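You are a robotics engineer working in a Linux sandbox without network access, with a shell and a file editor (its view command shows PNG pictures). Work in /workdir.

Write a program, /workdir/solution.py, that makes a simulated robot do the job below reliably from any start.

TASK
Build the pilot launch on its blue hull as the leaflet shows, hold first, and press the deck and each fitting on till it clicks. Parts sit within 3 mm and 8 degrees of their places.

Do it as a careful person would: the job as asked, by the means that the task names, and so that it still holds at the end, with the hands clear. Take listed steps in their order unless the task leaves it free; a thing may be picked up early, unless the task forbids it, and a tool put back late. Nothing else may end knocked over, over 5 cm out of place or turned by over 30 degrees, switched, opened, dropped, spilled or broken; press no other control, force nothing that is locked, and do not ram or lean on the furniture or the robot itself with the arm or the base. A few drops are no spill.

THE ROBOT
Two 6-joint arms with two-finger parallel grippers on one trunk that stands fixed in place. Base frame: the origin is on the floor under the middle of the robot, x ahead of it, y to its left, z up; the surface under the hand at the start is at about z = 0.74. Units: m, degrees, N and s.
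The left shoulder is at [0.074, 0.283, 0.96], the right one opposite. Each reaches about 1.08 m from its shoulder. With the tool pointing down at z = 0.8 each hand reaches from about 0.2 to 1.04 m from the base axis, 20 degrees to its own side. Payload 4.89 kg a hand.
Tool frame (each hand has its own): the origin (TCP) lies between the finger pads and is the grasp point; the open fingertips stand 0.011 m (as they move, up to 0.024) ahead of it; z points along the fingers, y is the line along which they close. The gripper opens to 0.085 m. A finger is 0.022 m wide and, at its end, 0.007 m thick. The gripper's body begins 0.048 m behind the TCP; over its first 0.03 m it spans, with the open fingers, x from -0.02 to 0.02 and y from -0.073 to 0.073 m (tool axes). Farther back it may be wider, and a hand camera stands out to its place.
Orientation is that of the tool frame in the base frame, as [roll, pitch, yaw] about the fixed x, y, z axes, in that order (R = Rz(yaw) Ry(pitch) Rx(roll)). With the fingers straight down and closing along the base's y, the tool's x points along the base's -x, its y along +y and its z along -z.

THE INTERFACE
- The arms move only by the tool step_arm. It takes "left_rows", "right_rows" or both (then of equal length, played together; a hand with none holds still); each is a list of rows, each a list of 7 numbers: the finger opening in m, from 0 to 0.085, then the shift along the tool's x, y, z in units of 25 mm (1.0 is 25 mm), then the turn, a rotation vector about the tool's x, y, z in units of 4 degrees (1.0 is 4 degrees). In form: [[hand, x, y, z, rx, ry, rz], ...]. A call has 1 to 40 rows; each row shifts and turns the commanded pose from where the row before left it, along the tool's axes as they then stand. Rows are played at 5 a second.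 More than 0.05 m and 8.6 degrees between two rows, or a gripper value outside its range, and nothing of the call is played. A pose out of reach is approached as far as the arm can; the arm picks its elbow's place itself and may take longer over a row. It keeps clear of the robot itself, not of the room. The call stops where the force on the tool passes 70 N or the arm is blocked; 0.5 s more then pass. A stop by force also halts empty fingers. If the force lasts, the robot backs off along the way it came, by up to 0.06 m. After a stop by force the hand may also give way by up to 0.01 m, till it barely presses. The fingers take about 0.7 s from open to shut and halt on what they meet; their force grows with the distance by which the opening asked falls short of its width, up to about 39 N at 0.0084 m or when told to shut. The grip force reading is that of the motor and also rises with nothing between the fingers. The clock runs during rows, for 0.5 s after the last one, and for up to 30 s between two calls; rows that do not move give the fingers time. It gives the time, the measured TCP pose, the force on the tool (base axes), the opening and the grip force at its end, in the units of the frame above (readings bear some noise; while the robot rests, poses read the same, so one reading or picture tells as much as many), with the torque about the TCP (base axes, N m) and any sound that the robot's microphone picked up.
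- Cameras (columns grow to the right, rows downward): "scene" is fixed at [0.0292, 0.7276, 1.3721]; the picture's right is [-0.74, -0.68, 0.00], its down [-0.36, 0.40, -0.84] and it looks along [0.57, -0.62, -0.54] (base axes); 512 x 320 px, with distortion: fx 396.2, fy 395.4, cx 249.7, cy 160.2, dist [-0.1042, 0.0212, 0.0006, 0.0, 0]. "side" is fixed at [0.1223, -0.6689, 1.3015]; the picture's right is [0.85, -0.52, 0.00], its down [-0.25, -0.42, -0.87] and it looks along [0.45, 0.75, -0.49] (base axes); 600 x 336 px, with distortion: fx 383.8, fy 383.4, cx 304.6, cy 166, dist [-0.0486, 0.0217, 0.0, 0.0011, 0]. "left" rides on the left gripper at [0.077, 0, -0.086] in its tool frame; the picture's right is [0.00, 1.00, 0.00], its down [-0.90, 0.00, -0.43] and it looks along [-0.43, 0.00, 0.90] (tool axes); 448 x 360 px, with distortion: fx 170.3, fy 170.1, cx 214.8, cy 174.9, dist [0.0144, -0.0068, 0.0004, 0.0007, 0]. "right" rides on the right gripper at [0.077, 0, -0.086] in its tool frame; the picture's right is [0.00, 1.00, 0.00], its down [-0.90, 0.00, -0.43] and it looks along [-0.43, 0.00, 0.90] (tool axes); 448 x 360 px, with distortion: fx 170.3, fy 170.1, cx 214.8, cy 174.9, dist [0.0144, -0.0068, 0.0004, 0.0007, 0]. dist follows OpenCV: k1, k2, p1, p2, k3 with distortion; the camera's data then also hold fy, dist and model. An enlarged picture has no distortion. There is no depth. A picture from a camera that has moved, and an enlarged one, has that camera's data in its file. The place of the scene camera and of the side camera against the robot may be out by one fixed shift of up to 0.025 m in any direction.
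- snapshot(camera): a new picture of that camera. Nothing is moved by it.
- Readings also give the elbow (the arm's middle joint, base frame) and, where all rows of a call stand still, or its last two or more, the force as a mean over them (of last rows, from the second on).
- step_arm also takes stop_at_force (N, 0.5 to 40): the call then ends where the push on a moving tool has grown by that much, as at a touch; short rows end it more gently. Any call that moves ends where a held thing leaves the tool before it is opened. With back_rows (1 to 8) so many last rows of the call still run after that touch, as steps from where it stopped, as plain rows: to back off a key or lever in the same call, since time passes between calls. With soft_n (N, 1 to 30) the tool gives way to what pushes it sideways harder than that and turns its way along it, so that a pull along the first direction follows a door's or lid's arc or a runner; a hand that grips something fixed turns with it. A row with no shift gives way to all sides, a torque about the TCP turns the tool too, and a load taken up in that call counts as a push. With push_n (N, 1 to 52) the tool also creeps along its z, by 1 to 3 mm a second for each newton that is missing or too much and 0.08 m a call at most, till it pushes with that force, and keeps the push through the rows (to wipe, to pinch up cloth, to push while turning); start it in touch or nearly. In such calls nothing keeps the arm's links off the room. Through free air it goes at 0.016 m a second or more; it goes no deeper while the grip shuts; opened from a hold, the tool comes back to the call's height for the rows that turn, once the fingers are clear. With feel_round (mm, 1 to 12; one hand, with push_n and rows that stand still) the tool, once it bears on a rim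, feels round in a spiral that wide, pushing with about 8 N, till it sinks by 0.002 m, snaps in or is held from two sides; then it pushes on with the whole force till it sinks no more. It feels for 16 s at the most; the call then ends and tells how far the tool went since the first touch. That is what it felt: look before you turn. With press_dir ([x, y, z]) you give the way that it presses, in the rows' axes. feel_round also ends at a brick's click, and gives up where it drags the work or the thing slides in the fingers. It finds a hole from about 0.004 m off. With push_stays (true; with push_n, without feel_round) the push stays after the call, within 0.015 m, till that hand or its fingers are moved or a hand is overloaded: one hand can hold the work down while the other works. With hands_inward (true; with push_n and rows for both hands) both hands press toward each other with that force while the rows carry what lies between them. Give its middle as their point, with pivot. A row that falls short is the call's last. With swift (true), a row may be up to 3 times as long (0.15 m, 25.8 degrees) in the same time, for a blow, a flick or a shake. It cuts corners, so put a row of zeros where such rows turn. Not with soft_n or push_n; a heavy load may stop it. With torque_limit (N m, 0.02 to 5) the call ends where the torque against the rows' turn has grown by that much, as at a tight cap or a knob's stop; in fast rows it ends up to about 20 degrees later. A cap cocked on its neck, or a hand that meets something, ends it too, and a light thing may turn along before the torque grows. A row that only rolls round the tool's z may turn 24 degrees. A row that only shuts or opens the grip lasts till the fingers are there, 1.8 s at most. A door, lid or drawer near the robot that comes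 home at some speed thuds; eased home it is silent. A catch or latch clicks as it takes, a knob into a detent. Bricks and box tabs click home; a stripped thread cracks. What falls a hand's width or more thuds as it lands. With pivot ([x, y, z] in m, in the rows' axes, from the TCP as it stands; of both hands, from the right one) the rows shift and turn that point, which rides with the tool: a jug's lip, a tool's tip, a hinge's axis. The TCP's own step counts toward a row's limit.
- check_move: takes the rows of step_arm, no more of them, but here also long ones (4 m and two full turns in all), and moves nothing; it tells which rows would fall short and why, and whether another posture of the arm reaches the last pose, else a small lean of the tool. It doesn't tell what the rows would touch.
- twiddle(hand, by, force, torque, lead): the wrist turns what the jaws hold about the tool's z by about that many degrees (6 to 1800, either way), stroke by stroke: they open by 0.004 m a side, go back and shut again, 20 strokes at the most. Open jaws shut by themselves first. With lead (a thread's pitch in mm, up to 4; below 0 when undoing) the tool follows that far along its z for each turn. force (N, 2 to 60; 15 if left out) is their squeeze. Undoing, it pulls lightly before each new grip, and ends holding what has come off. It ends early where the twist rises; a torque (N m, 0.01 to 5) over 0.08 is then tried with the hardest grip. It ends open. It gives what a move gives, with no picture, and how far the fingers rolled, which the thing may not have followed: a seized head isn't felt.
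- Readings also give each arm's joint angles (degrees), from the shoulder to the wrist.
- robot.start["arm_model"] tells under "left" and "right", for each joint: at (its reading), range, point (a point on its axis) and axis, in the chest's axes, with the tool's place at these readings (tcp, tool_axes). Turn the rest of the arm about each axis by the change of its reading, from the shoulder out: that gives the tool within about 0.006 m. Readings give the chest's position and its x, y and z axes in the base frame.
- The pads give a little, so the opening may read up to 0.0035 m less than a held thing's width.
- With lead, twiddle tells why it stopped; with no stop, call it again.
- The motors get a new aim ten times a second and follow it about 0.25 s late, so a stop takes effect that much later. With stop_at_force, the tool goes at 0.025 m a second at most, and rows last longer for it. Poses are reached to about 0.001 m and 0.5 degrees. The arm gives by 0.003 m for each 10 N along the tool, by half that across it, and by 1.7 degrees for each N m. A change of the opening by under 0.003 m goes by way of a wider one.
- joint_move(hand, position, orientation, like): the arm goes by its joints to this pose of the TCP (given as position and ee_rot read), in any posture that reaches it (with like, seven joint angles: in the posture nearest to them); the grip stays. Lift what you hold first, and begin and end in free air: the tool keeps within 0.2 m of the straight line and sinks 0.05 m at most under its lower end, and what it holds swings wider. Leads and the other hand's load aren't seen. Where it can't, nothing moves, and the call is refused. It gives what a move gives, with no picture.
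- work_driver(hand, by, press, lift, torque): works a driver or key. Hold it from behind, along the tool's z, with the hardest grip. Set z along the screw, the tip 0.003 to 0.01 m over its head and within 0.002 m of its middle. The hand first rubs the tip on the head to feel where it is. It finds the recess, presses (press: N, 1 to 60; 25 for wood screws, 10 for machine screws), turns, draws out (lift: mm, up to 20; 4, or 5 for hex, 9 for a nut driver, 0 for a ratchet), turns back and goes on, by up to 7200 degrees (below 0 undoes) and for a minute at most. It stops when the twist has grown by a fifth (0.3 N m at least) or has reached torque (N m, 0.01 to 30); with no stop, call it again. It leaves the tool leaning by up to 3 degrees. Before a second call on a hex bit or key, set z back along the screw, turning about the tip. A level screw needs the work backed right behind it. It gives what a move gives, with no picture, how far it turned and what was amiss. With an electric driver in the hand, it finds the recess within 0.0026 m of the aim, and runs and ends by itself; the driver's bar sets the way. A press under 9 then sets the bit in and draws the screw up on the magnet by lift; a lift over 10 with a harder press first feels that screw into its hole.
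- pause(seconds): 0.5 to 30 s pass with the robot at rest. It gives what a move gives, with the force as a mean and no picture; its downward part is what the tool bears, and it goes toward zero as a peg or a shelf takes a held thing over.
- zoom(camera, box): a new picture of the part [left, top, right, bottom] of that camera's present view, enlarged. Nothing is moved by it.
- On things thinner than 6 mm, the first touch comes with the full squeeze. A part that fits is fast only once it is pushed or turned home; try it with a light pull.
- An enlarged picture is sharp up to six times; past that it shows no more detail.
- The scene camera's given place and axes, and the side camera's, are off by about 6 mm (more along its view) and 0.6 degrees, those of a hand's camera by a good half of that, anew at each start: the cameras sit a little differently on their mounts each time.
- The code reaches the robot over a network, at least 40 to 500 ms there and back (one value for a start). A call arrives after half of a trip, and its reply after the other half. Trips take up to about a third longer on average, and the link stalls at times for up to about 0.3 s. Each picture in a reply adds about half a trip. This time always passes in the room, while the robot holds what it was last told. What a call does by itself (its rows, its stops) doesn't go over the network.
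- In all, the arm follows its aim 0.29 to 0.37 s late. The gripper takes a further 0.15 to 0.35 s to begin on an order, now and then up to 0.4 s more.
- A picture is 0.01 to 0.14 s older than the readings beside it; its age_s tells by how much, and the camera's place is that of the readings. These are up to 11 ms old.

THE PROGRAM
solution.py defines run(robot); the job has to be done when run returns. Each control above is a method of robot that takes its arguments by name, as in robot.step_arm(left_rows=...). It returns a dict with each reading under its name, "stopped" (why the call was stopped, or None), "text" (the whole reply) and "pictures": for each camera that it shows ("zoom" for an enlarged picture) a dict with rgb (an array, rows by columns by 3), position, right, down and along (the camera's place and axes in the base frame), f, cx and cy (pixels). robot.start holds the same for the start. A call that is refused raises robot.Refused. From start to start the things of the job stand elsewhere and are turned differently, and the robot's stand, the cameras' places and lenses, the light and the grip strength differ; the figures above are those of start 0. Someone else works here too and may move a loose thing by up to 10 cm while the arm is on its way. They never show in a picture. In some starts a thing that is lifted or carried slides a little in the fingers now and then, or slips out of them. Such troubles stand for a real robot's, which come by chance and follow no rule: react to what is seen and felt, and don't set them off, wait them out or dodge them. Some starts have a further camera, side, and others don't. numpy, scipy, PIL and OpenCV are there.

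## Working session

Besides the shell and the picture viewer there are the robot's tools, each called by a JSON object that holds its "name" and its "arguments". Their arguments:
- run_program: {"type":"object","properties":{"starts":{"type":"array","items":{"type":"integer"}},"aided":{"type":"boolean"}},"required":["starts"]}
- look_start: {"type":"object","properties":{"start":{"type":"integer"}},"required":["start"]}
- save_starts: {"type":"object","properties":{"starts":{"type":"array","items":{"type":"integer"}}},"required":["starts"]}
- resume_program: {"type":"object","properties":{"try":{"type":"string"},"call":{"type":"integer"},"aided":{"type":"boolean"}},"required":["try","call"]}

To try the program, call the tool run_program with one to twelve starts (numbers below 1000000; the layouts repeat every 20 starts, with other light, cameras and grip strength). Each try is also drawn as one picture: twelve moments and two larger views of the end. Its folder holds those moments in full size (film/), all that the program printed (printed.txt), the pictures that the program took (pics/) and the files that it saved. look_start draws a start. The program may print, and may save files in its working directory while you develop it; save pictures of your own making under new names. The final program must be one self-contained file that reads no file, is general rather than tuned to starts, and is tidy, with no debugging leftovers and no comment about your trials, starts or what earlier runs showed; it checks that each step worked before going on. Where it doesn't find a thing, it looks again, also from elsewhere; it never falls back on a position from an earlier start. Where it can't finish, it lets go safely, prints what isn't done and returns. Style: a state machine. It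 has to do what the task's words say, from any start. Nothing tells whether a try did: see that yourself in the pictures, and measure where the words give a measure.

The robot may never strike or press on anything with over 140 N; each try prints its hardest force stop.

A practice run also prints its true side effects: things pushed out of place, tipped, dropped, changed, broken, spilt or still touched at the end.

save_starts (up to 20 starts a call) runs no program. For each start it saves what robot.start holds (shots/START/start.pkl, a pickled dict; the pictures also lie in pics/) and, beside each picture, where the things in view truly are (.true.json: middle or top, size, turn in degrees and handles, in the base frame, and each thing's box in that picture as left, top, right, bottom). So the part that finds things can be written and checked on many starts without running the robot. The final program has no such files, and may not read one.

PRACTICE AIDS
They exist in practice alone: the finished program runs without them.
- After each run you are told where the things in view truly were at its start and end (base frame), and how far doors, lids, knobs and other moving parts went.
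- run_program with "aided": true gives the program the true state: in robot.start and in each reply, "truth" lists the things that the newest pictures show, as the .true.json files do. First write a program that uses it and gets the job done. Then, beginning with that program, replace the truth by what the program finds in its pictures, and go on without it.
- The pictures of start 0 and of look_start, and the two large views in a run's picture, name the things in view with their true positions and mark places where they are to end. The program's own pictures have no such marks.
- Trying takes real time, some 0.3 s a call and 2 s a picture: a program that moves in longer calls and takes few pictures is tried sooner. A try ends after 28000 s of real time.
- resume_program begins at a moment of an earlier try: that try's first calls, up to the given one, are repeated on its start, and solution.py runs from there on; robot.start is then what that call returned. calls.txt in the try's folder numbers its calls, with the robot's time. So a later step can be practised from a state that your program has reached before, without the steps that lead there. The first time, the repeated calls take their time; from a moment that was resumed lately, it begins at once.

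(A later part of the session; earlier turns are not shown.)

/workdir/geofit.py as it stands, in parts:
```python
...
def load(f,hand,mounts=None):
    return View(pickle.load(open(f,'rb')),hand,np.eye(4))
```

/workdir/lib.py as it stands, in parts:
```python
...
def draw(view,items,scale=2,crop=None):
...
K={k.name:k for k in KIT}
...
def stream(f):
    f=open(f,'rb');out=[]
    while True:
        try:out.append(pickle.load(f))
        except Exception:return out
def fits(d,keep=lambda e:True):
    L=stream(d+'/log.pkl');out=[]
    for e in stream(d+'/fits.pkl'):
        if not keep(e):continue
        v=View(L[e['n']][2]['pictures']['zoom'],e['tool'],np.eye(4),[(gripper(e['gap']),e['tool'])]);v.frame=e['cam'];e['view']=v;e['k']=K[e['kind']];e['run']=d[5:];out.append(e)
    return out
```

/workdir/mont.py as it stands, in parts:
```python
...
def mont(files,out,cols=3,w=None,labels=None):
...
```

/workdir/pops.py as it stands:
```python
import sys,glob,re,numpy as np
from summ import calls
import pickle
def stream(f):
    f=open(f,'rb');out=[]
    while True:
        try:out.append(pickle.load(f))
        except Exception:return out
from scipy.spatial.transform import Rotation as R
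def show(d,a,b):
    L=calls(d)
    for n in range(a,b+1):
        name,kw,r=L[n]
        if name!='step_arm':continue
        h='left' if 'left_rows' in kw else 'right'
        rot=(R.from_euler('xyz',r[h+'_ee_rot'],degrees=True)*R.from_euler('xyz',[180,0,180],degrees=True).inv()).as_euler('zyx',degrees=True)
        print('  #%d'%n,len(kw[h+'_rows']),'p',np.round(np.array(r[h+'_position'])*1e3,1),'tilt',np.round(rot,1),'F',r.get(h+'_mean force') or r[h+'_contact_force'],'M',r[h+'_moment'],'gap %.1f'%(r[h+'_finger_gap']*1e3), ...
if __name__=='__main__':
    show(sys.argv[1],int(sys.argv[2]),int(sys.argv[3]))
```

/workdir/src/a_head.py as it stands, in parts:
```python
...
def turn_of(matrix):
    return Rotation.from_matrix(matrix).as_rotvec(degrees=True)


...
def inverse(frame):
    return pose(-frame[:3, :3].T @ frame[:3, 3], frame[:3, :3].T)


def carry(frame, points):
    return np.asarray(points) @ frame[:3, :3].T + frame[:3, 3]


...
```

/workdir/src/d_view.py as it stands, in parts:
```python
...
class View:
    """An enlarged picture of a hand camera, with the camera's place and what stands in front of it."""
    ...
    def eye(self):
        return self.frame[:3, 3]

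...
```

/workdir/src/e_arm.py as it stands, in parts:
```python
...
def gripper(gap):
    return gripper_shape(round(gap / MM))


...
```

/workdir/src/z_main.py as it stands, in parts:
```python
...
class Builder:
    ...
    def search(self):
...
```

```bash
cd /workdir && cat > e1.py <<'EOF'
import sys,re,numpy as np
for d in sys.argv[1:]:
    print('==',d);line='';goal=None;st=''
    for l in open(d+'/events.txt'):
        m=re.match(r'(\d+)s #(\d+) (\w+) ?(.*)',l)
        if m:
            st=m[3]
            if st=='approach':print(line);line='#%s %-10s'%(m[2],m[4][:9])
            elif st=='insert':goal=np.array(re.findall(r'-?[\d.]+',m[4]),float)
            elif st in('lose_part','put_back','feel_in'):line+=' <%s>'%st
        elif 'depth' in l:print(l.strip())
        elif 'PRESSED' in l:line+=' => '+l[l.index('clicks'):].strip()
        elif 'PRESS' in l:goal=np.array(re.findall(r'-?[\d.]+',l[l.index('['):]),float);line+=' |P'
        elif 'fit_held' in l:
            v=re.findall(r'-?[\d.]+',l.split(' d ')[1]);line+=' z%s p%s'%(v[2],v[4])
        elif l.startswith('     #') and st in('insert','press_on'):
            v=re.search(r'\} \[(.*?)\] F \[(.*?)\] gap (\S+)',l);p=np.array(v[1].split(),float)-goal;f=np.array(v[2].split(),float)
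            heard=re.findall(r'heard: ([a-z, ]*?)(?: stopped|$| the | on )',l)
            if 'stopped' in l or heard or ' 3 {}' in l:line+=' %s%.1f/%.1f'%('t' if 'stopped' in l else '',p[2],np.linalg.norm(f))
            elif ' 2 {}' in l:line+=' open[%.1f %.1f %.1f]'%tuple(p)
            if heard:line+=' '+heard[0].upper()
    print(line)
EOF
python3 e1.py runs/016_start{3,1,4,16,8,17}
```

```text
== runs/016_start3
depth 0.3

#80 deck left  z-0.6 p-0.0 t4.8/0.3 3.4/1.0 2.2/1.0 1.9/0.4 1.3/0.8 0.2/0.9 SNAP
#99 cabin rig  z-0.3 p0.0 open[-0.9 -0.1 6.2] |P 18.0/0.1 t0.1/0.5 SNAP => clicks 1 open 0 [0.1 -0.3 0.1]
#120 vent righ  z1.7 p-0.0 open[0.3 -0.3 7.0] |P t1.0/0.9 SNAP => clicks 1 open 0 [-0.3 0.2 1.0]
#139 wheelhous  z-0.2 p-0.0 open[0.9 -0.1 5.6] |P 18.4/0.1 t0.5/0.8 SNAP => clicks 1 open 0 [0.4 -0.0 0.5]
#159 roof righ  z0.1 p0.0 open[0.4 -0.5 5.4] |P 18.0/0.2 t0.5/0.5 SNAP => clicks 1 open 0 [0.4 0.1 0.5]
#179 radar dom  z-0.1 p0.0 open[0.4 -0.4 7.2] |P 18.7/0.1 t0.3/0.9 SNAP => clicks 1 open 0 [-0.7 -0.4 0.3]
#199 mast righ  z0.4 p-0.0 open[-0.1 0.0 7.0] |P 17.9/0.1 t1.3/0.8 SNAP => clicks 1 open 0 [0.1 0.6 1.3]
#219 life raft  z-0.1 p-0.0 open[-0.6 -0.1 6.3] |P 17.7/0.2 t-0.2/1.1 SNAP => clicks 1 open 0 [-0.2 -0.2 -0.2]
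#239 smoke sta 
#245 smoke sta 
#252 smoke sta  z-0.0 p-0.0 open[0.0 -0.3 6.8] |P 17.9/0.5 t0.6/0.2 SNAP => clicks 1 open 0 [-0.4 0.3 0.6]
== runs/016_start1
depth 1.0

#80 deck left 
#87 deck left 
#89 deck left  z0.1 p0.0 t4.2/2.0 4.0/0.6 2.4/1.1 2.4/0.9 1.3/0.4 0.9/1.5 0.3/3.6 SNAP
#109 cabin lef  z0.0 p0.0 open[0.4 0.2 4.7] |P 16.9/0.2 t0.4/0.5 SNAP => clicks 1 open 0 [-1.0 -0.4 0.4]
#128 vent left  z0.0 p0.0 open[0.7 -0.4 5.7] |P t1.5/1.4 SNAP => clicks 1 open 0 [0.7 0.7 1.5]
#148 wheelhous  z0.0 p0.0 open[-0.1 0.3 6.4] |P 18.4/0.3 t0.5/1.1 SNAP => clicks 1 open 0 [-0.2 0.4 0.5]
#169 roof righ  z1.0 p0.0 open[-0.1 1.0 5.0] |P 18.3/0.2 t0.4/0.2 SNAP => clicks 1 open 0 [-0.6 0.5 0.4]
#188 radar dom  z-0.1 p-0.0 t6.3/0.4 POP open[-0.2 0.1 6.3] |P t0.3/1.5 SNAP => clicks 1 open 1 [-0.3 -0.2 0.3]
#208 mast righ  z0.0 p-0.0 open[-0.4 0.1 6.5] |P 18.7/0.1 t2.0/0.5 SNAP => clicks 1 open 1 [-0.6 0.8 2.0]
#228 life raft  z-0.1 p0.0 open[-0.4 0.0 5.0] |P 18.0/0.2 t0.5/0.6 SNAP => clicks 1 open 1 [-0.4 -0.0 0.5]
#249 smoke sta  z-0.1 p-0.0 open[-0.5 0.8 6.2] |P t0.5/1.1 SNAP => clicks 1 open 1 [-0.4 0.4 0.5]
== runs/016_start4
depth 1.0

#80 deck left  z-0.5 p-0.0 t7.7/1.6 7.6/1.1 6.0/1.0 4.7/0.7 4.2/1.0 3.1/1.5 SNAP
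#100 cabin rig  z-0.0 p-0.0 open[-0.4 0.1 6.1] |P 17.3/0.2 t0.4/1.6 SNAP => clicks 1 open 0 [0.5 0.3 0.4]
#120 vent righ  z0.0 p0.0 open[0.9 -0.7 6.2] |P 17.1/0.6 t1.3/0.9 SNAP => clicks 1 open 0 [-0.4 0.2 1.3]
#140 wheelhous  z-0.1 p0.0 open[0.1 0.1 4.1] |P 18.1/0.2 t0.5/0.4 SNAP => clicks 1 open 0 [0.1 -0.0 0.5]
#160 roof righ  z0.3 p0.0 open[-1.0 -0.4 4.8] |P 18.6/0.5 t0.4/0.6 SNAP => clicks 1 open 0 [-0.7 0.5 0.4]
#179 radar dom  z-0.2 p-0.0 open[0.1 0.3 5.5] |P 17.1/0.2 t0.6/0.9 SNAP => clicks 1 open 0 [0.7 -0.5 0.6]
#199 mast righ  z0.5 p-0.0 open[0.6 -0.5 6.6] |P 17.5/0.4 t1.8/0.9 SNAP => clicks 1 open 0 [-0.0 0.1 1.8]
#219 life raft  z0.0 p0.0 open[0.5 -0.3 5.4] |P 17.9/0.2 t-0.1/0.3 SNAP, POP => clicks 1 open 1 [-0.3 -0.2 -0.1]
#239 smoke sta  z-0.3 p0.0 open[0.4 0.6 6.0] |P 18.3/0.5 t0.3/2.1 SNAP => clicks 1 open 1 [0.1 -0.4 0.3]
== runs/016_start16
depth 1.0

#80 deck left  z-0.6 p0.0 t5.3/1.5 4.5/1.6 4.6/4.0 1.9/1.7 1.8/0.9 1.2/0.9 0.8/1.9 0.2/2.6 SNAP
#102 cabin rig  z-0.3 p0.0 open[0.2 -0.2 5.3] |P 18.7/0.1 t0.0/1.2 SNAP => clicks 1 open 0 [-0.2 0.1 -0.0]
#122 vent righ  z0.1 p-0.0 open[-0.4 0.0 5.9] |P t0.7/0.4 SNAP, POP => clicks 1 open 1 [0.1 0.1 0.7]
#141 wheelhous  z-0.1 p0.0 open[0.0 0.3 4.9] |P 18.1/0.1 t0.5/1.0 SNAP, SNAP => clicks 2 open 0 [0.3 -0.8 0.5]
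#161 roof righ  z0.3 p-0.0 open[0.3 -0.6 4.9] |P 18.1/0.4 t0.5/0.5 SNAP => clicks 1 open 0 [0.1 0.4 0.5]
#180 radar dom  z-0.1 p-0.0 open[-0.3 -0.4 6.0] |P 18.2/0.3 t0.3/0.8 SNAP => clicks 1 open 0 [-0.3 -0.4 0.3]
#199 mast righ  z0.2 p-0.0 open[0.3 -0.5 6.0] |P 18.3/0.3 t1.0/0.7 SNAP => clicks 1 open 0 [-0.2 -1.3 1.0]
#219 life raft  z-0.1 p0.0 open[0.3 -0.5 5.0] |P 18.2/0.3 t-0.4/0.7 SNAP => clicks 1 open 0 [-0.8 0.5 -0.4]
#240 smoke sta  z-0.1 p-0.0 open[-0.5 0.1 5.8] |P 18.3/0.1 t0.2/0.9 SNAP => clicks 1 open 0 [-0.6 0.4 0.2]
== runs/016_start8
depth 2.5

#80 deck left  z0.1 p-0.0 t4.6/1.6 4.6/0.9 3.0/1.7 2.3/1.0 1.2/0.2 0.9/2.8 0.0/3.3 SNAP
#101 cabin lef  z0.1 p0.0 open[0.1 -0.5 4.0] |P 18.3/0.1 t0.5/1.3 SNAP => clicks 1 open 0 [0.2 0.4 0.5]
#120 vent righ  z-0.1 p-0.0 open[0.5 -0.1 4.3] |P t1.2/1.3 SNAP => clicks 1 open 0 [-0.4 0.4 1.2]
#141 wheelhous  z-0.1 p0.0 open[0.3 0.1 4.5] |P 18.5/0.4 t0.6/1.0 SNAP => clicks 1 open 0 [-0.3 1.0 0.6]
#161 roof righ  z0.1 p-0.0 t4.8/0.7 open[-0.3 -0.8 5.1] |P t0.5/0.8 0.4/2.0 0.4/2.8 0.4/2.2 0.3/4.2 0.3/4.5 0.3/4.4 0.3/4.5 0.3/4.4 0.3/4.4 0.3/4.2 => clicks 0 open 1 [1.0 -0.4 0.3]
#191 radar dom  z-0.1 p-0.0 t6.3/0.7 open[0.5 1.2 6.3] |P 18.8/0.1 t0.6/1.0 0.5/2.0 0.5/2.6 0.5/2.5 0.4/4.4 0.4/4.4 0.4/4.2 0.4/4.5 0.4/4.4 0.5/2.9 0.4/4.6 => clicks 0 open 2 [-0.8 -0.4 0.4]
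#220 mast righ  z-0.1 p-0.0 t7.5/1.0 t7.5/0.5 open[0.0 0.1 7.4] |P -2.8/0.1 -3.6/0.3 -4.8/0.4 -5.9/0.4 -7.3/0.2 -8.3/0.3 -9.1/0.1 -10.3/0.4 -11.4/0.2 -12.3/0.1 => clicks 0 open 3 [-0.1 -0.4 -12.3]
#250 life raft  z0.9 p-8.3 t5.6/1.0 open[0.5 -0.2 5.6] |P -3.8/0.1 -4.9/0.5 -5.0/0.2 -5.8/0.1 -7.4/0.3 -8.7/0.2 -9.4/0.2 -10.4/0.4 -12.0/0.2 -12.6/0.2 => clicks 0 open 4 [-3.6 -3.5 -12.6]
#280 smoke sta 
#281 smoke sta 
#282 smoke sta 
#283 smoke sta 
#284 smoke sta  z-0.2 p-0.0 t5.9/0.5 open[0.4 -0.1 5.9] |P t0.5/1.4 SNAP => clicks 1 open 4 [0.2 -0.4 0.5]
== runs/016_start17
depth 2.5

#80 deck left  z-0.1 p-0.0 t0.3/2.0 SNAP
#95 cabin rig  z0.1 p0.0 t4.3/2.0 open[0.4 0.3 4.3] |P 17.6/0.1 t0.4/0.8 SNAP => clicks 1 open 0 [-1.1 -0.6 0.4]
#115 vent righ  z0.1 p-0.0 open[-0.4 0.5 3.6] |P t1.0/0.7 SNAP => clicks 1 open 0 [0.4 -0.2 1.0]
#135 wheelhous  z0.1 p-0.0 t5.3/0.9 open[-0.8 -0.5 5.3] |P 18.1/0.1 t1.1/0.4 SNAP => clicks 1 open 0 [-0.1 0.2 1.1]
#155 roof righ  z0.5 p-0.0 t4.2/2.1 open[0.5 0.5 4.4] |P 18.1/0.6 t1.4/1.0 SNAP => clicks 1 open 0 [0.5 0.1 1.4]
#174 radar dom  z-0.1 p-0.0 t6.0/0.9 open[-0.2 0.0 6.0] |P 17.8/0.1 t0.5/1.0 SNAP => clicks 1 open 0 [-0.4 0.2 0.5]
#193 mast righ  z0.3 p0.0 t6.3/0.5 open[-0.3 0.8 6.1] |P 18.9/0.3 t1.8/0.6 SNAP => clicks 1 open 0 [0.3 -0.7 1.8]
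#213 life raft  z0.1 p-0.0 t4.8/0.8 open[-1.2 0.8 4.9] |P 18.3/0.4 t0.2/1.7 SNAP => clicks 1 open 0 [1.0 0.1 0.2]
#233 smoke sta  z-0.2 p-0.0 t6.0/1.6 open[0.8 0.2 6.0] |P 18.0/0.5 t1.0/0.9 SNAP => clicks 1 open 0 [-1.5 0.0 1.0]
```

```bash
cd /workdir && cat mont.py && cat > t8.py <<'EOF'
from lib import *
F=fits('runs/016_start8',lambda e:e['kind'] in('roof','life raft'))
ims=[]
for e in F:
    print(e['n'],e['state'],e['fn'],e['kind'],e['out'] and round(e['out'][1],2))
    ims.append(draw(e['view'],[(e['k'].shape,e['out'][0] if e['out'] else e['frame'])],1))
cv2.imwrite('pics/a.png',mont(ims,4))
EOF
python3 t8.py
```

```text
import sys,cv2,numpy as np
def mont(files,out,cols=3,w=None,labels=None):
    ims=[cv2.imread(f) if isinstance(f,str) else f for f in files]
    if w: ims=[cv2.resize(i,(w,int(i.shape[0]*w/i.shape[1])),interpolation=cv2.INTER_CUBIC if w>i.shape[1] else cv2.INTER_AREA) for i in ims]
    H=max(i.shape[0] for i in ims);W=max(i.shape[1] for i in ims)
    rows=(len(ims)+cols-1)//cols
    M=np.zeros((rows*H,cols*W,3),np.uint8)
    for k,i in enumerate(ims):
        i=i.copy()
        if labels: cv2.putText(i,str(labels[k]),(3,14),0,0.5,(0,255,255),1)
        M[k//cols*H:k//cols*H+i.shape[0],k%cols*W:k%cols*W+i.shape[1]]=i
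    cv2.imwrite(out,M)
if __name__=='__main__':
    mont(sys.argv[4:],sys.argv[1],int(sys.argv[2]),int(sys.argv[3]) or None,labels=[f.split('/')[-1] for f in sys.argv[4:]])
163 approach pinpoint roof 1
166 reach_down fit_standing roof 0.61
168 grasp fit_standing roof 0.66
170 check_hold fit_held roof 0.64
252 approach pinpoint life raft 1
255 reach_down fit_standing life raft 0.96
257 grasp fit_standing life raft 0.95
259 check_hold fit_held life raft 0.99Traceback (most recent call last):
  File "/workdir/t8.py", line 7, in <module>
    cv2.imwrite('pics/a.png',mont(ims,4))
                             ~~~~^^^^^^^
  File "/workdir/mont.py", line 12, in mont
    cv2.imwrite(out,M)
    ~~~~~~~~~~~^^^^^^^
cv2.error: OpenCV(4.12.0) :-1: error: (-5:Bad argument) in function 'imwrite'
> Overload resolution failed:
>  - Expected 'filename' to be a str or path-like object
>  - Expected 'filename' to be a str or path-like object
```

View /workdir/pics/a.png

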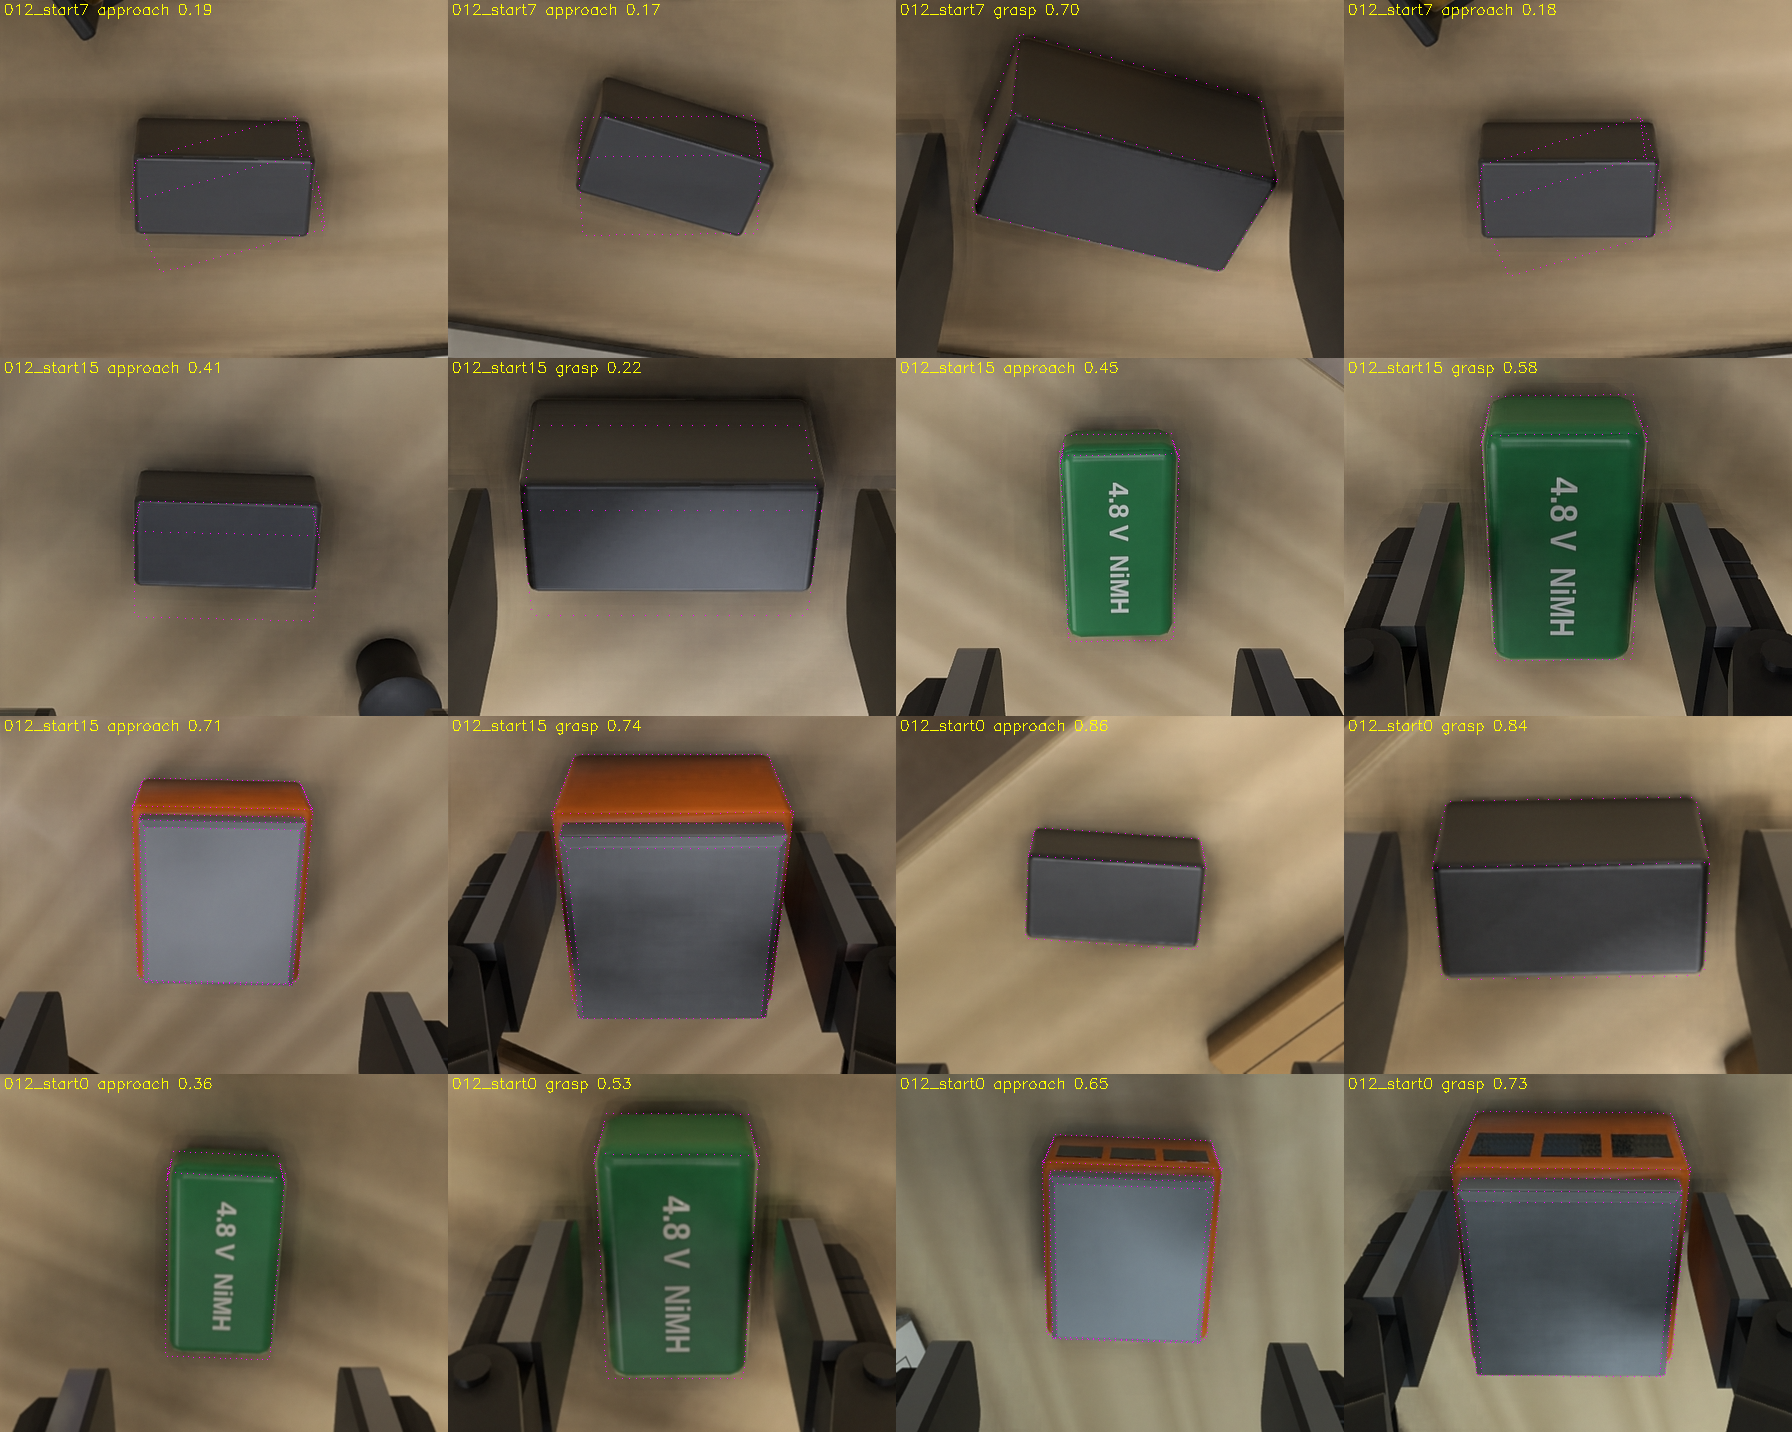

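```bash
cd /workdir && cat > t8.py <<'EOF'
from lib import *
F=fits('runs/016_start8',lambda e:e['kind'] in('roof','life raft'))
ims=[]
for e in F:
    ims.append(draw(e['view'],[(e['k'].shape,e['out'][0] if e['out'] else e['frame'])],1))
mont(ims,'pics/a.png',4)
EOF
python3 t8.py
```

```text
(no output)
```

View /workdir/pics/a.png

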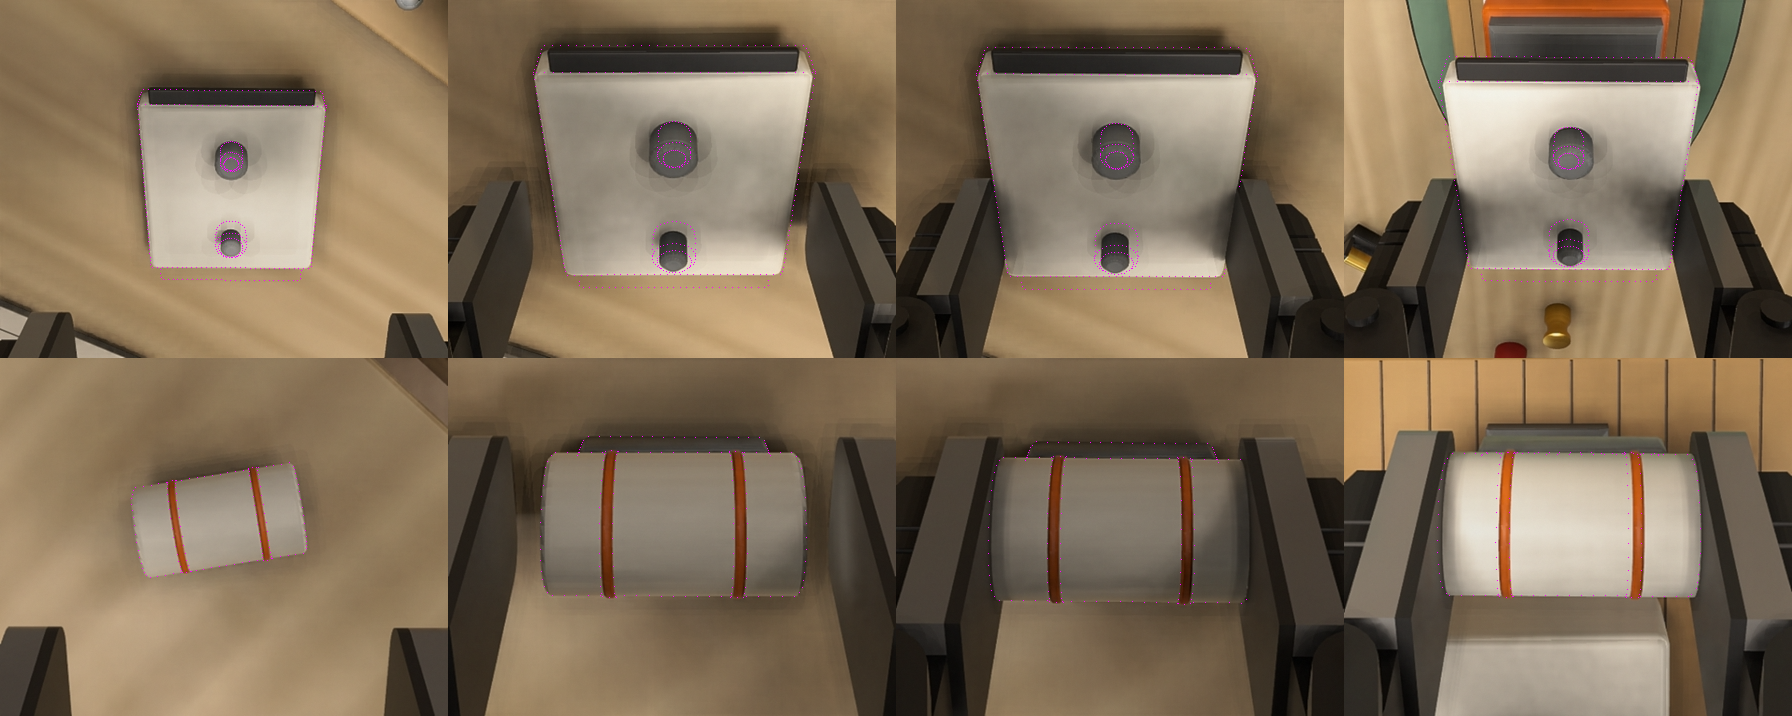

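```bash
cd /workdir && cat > t9.py <<'EOF'
from lib import *
ims=[];lab=[]
def zoomviews(d,a,b):
    L=stream(d+'/log.pkl');return [(n,L[n][2]['pictures']['zoom']['rgb'][:,:,::-1].copy()) for n in range(a,b) if L[n][0]=='zoom']
for d,a,b in(('runs/015_start2',161,164),('runs/015_start2',157,161),('runs/015_start14',341,344),('runs/015_start14',293,297),('runs/015_start18',328,332),('runs/015_start12',563,592)):
    for n,im in zoomviews(d,a,b):ims.append(im);lab.append(d[-2:]+' %d'%n)
print(lab)
keep=[i for i,l in enumerate(lab)]
mont(ims[:20],'pics/a.png',5,w=380,labels=lab)
EOF
python3 t9.py
```

```text
['t2 161', 't2 163', 't2 158', 't2 159', 't2 160', '14 341', '14 343', '14 294', '14 295', '14 296', '18 329', '18 330', '18 331', '12 565', '12 568', '12 570', '12 572', '12 574', '12 580', '12 583', '12 586', '12 589', '12 591']
```

View /workdir/pics/a.png

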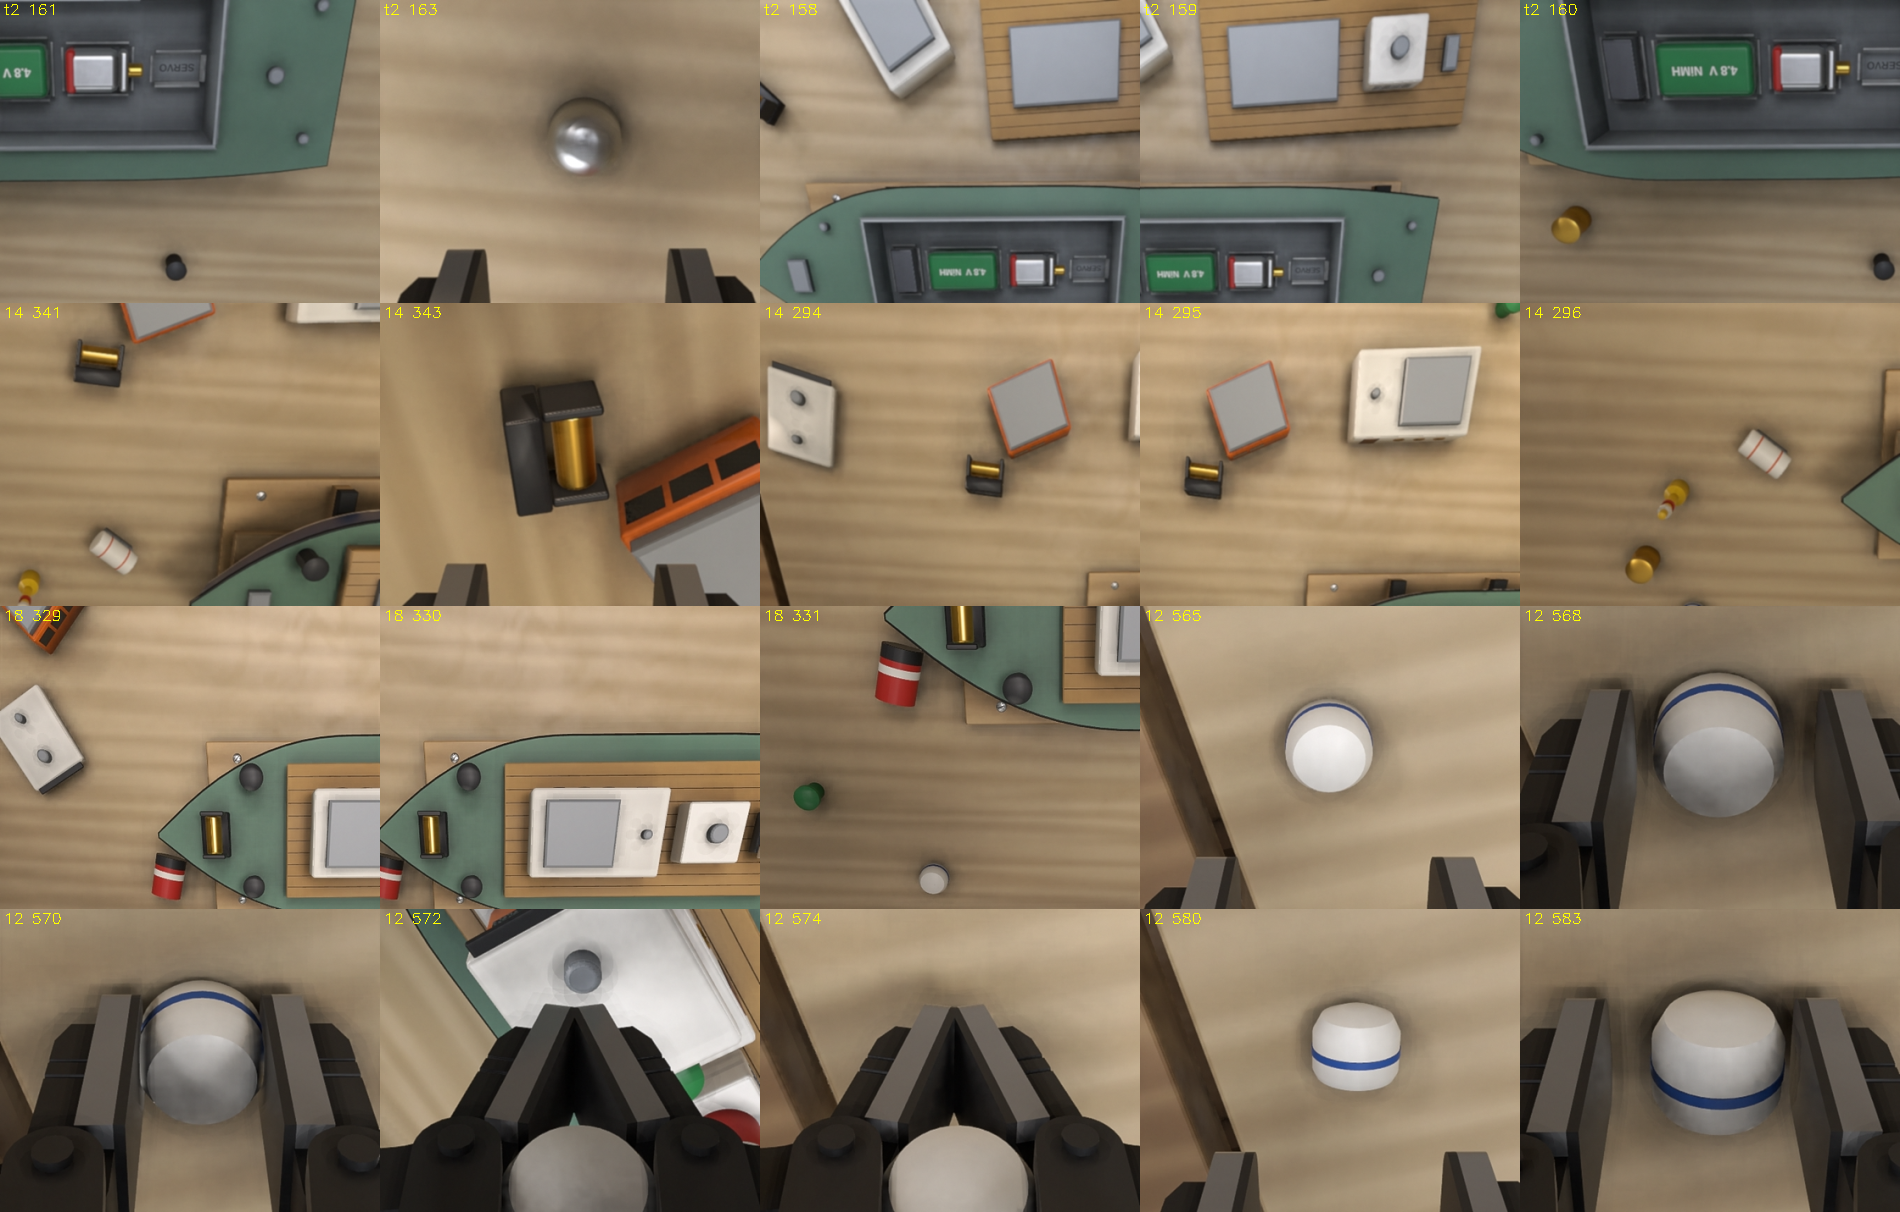

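```bash
cd /workdir && python3 pops.py runs/015_start12 567 577 | cut -c1-150; cat > t10.py <<'EOF'
from lib import *
import glob
rows=[]
for d in sorted(glob.glob('runs/01[56]_start*')):
    F=fits(d,lambda e:e['state'] in('grasp','check_hold'))
    for a,b in zip(F,F[1:]):
        if a['state']=='grasp' and b['state']=='check_hold' and a['kind']==b['kind']:
            for e in(a,b):
                v=e['view'];e['pic']=dict(rgb=v.rgb,f=v.f,cx=v.centre[0],cy=v.centre[1]);del e['view'],e['k']
            rows.append((a,b))
pickle.dump(rows,open('pairs.pkl','wb'));print(len(rows))
for a,b in rows:
    k=K[a['kind']];d=inverse(b['frame'])@b['out'][0]
    dz=(carry(b['out'][0],k.shape.middle)-carry(b['frame'],k.shape.middle))[2]*1e3;sw=np.linalg.norm(turn_of(d[:3,:3]))
    dg=(b['gap']-a['gap'])*1e3
    if abs(dz)>1.2 or sw>1 or abs(dg)>.4 or b['out'][1]<.55:print(a['run'],a['n'],a['kind'],'dz %.1f sw %.1f dgap %.1f met %.2f -> %.2f'%(dz,sw,dg,a['out'][1],b['out'][1]))
EOF
python3 t10.py
```

```text
  #567 7 p [ 782.8 -423.1  766.5] tilt [-15.2  -0.1   0.2] F [-0.1, -0.2, 0.3] M [-0.03, 0.02, -0.02] gap 32.5 
  #569 2 p [ 782.8 -423.2  766.6] tilt [-15.2  -0.1   0.2] F [-0.2, 0.16, -0.24] M [-0.03, 0.02, -0.02] gap 22.0 
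  #571 22 p [712.2 -70.5 937.4] tilt [59.7  0.1 -0.1] F [-0.11, -0.06, -0.16] M [0.0, 0.03, -0.01] gap 17.6 
  #573 22 p [ 781.1 -423.5  783.5] tilt [-14.9   0.   -0. ] F [0.07, -0.28, -0.15] M [0.02, -0.01, 0.04] gap 17.6 
  #575 5 p [ 782.8 -423.6  777.7] tilt [-14.9   0.   -0. ] F [-0.4, 0.9, 0.1] M [-0.02, -0.01, 0.05] gap 17.6 
  #576 21 p [ 782.3 -425.7  763.5] tilt [-14.9   0.   -0. ] F [-0.3, 0.3, 0.1] M [-0.01, 0.0, 0.0] gap 17.1 
  #577 2 p [ 782.4 -425.6  763.9] tilt [-14.9   0.   -0. ] F [-0.11, 0.1, 0.58] M [-0.03, 0.0, 0.05] gap 28.8 
246
015_start1 88 trim weight dz -3.4 sw 11.1 dgap 0.0 met 0.92 -> 0.79
015_start1 120 battery dz 1.2 sw 0.0 dgap 0.0 met 0.80 -> 0.75
015_start1 216 bollard dz 0.3 sw 0.0 dgap 0.0 met 0.70 -> 0.53
015_start11 161 servo dz -3.4 sw 0.0 dgap 0.0 met 0.99 -> 0.99
015_start12 111 battery dz 1.5 sw 0.0 dgap 0.0 met 0.69 -> 0.70
015_start12 129 motor dz -1.7 sw 0.0 dgap 0.0 met 0.52 -> 0.72
015_start12 570 radar dome dz 1.1 sw 12.8 dgap -4.4 met 0.97 -> 0.39
015_start12 591 radar dome dz 0.1 sw 13.4 dgap 0.0 met 0.77 -> 0.65
015_start12 628 radar dome dz -0.1 sw 12.5 dgap 0.0 met 0.83 -> 0.75
015_start14 106 battery dz 0.1 sw 3.8 dgap 0.0 met 0.62 -> 0.66
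015_start14 124 motor dz 1.4 sw 0.0 dgap 0.0 met 0.68 -> 0.65
015_start16 106 battery dz 1.9 sw 4.5 dgap 0.0 met 0.76 -> 0.70
015_start16 157 battery dz 2.4 sw 3.5 dgap 0.0 met 0.74 -> 0.68
015_start16 209 battery dz 2.5 sw 0.0 dgap 0.0 met 0.76 -> 0.68
015_start18 198 bollard dz -2.0 sw 0.0 dgap 0.0 met 0.73 -> 0.71
015_start18 214 bollard dz -1.4 sw 0.0 dgap 0.0 met 0.41 -> 0.64
015_start3 106 battery dz 1.6 sw 0.0 dgap 0.0 met 0.82 -> 0.66
015_start3 356 wheelhouse dz -3.4 sw 0.0 dgap 0.0 met 0.94 -> 0.94
015_start3 377 roof dz -2.2 sw 0.0 dgap 0.0 met 0.79 -> 0.79
015_start4 117 battery dz 1.3 sw 6.2 dgap 0.0 met 0.47 -> 0.75
015_start5 106 battery dz 1.5 sw 3.5 dgap 0.0 met 0.81 -> 0.74
015_start8 112 battery dz 2.3 sw 3.5 dgap 0.0 met 0.73 -> 0.65
015_start8 163 battery dz 2.1 sw 0.0 dgap 0.0 met 0.70 -> 0.63
015_start9 127 battery dz 2.5 sw 3.7 dgap 0.0 met 0.80 -> 0.75
015_start9 179 battery dz 0.8 sw 3.7 dgap 0.0 met 0.72 -> 0.75
016_start3 127 vent dz -1.7 sw 0.0 dgap 0.0 met 0.94 -> 0.92
016_start8 257 life raft dz -1.4 sw 8.3 dgap 0.0 met 0.95 -> 0.99
```

```bash
cd /workdir && cat > t11.py <<'EOF'
from lib import *
rows=pickle.load(open('pairs.pkl','rb'))
want=[('015_start1',88),('015_start12',129),('015_start14',124),('015_start16',106),('015_start4',117),('015_start9',127),('015_start18',198),('015_start18',214),('015_start3',377),('016_start3',127)]
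def view(e):
    v=View(e['pic'],e['tool'],np.eye(4),[(gripper(e['gap']),e['tool'])]);v.frame=e['cam'];return v
ims=[];lab=[]
for a,b in rows:
    if (a['run'],a['n']) not in want:continue
    va,vb=view(a),view(b);s=vb.f/va.f
    M=np.array([[s,0,vb.centre[0]-s*va.centre[0]],[0,s,vb.centre[1]-s*va.centre[1]]])
    va2=copy.copy(vb);va2.rgb=cv2.warpAffine(va.rgb,M,tuple(int(x) for x in vb.size))
    k=K[a['kind']]
    ims+=[draw(va2,[(k.shape,b['frame'])],1),draw(vb,[(k.shape,b['frame'])],1)];lab+=[a['run']+' grasp','after']
mont(ims,'pics/a.png',4,labels=lab)
EOF
python3 t11.py
```

```text
(no output)
```

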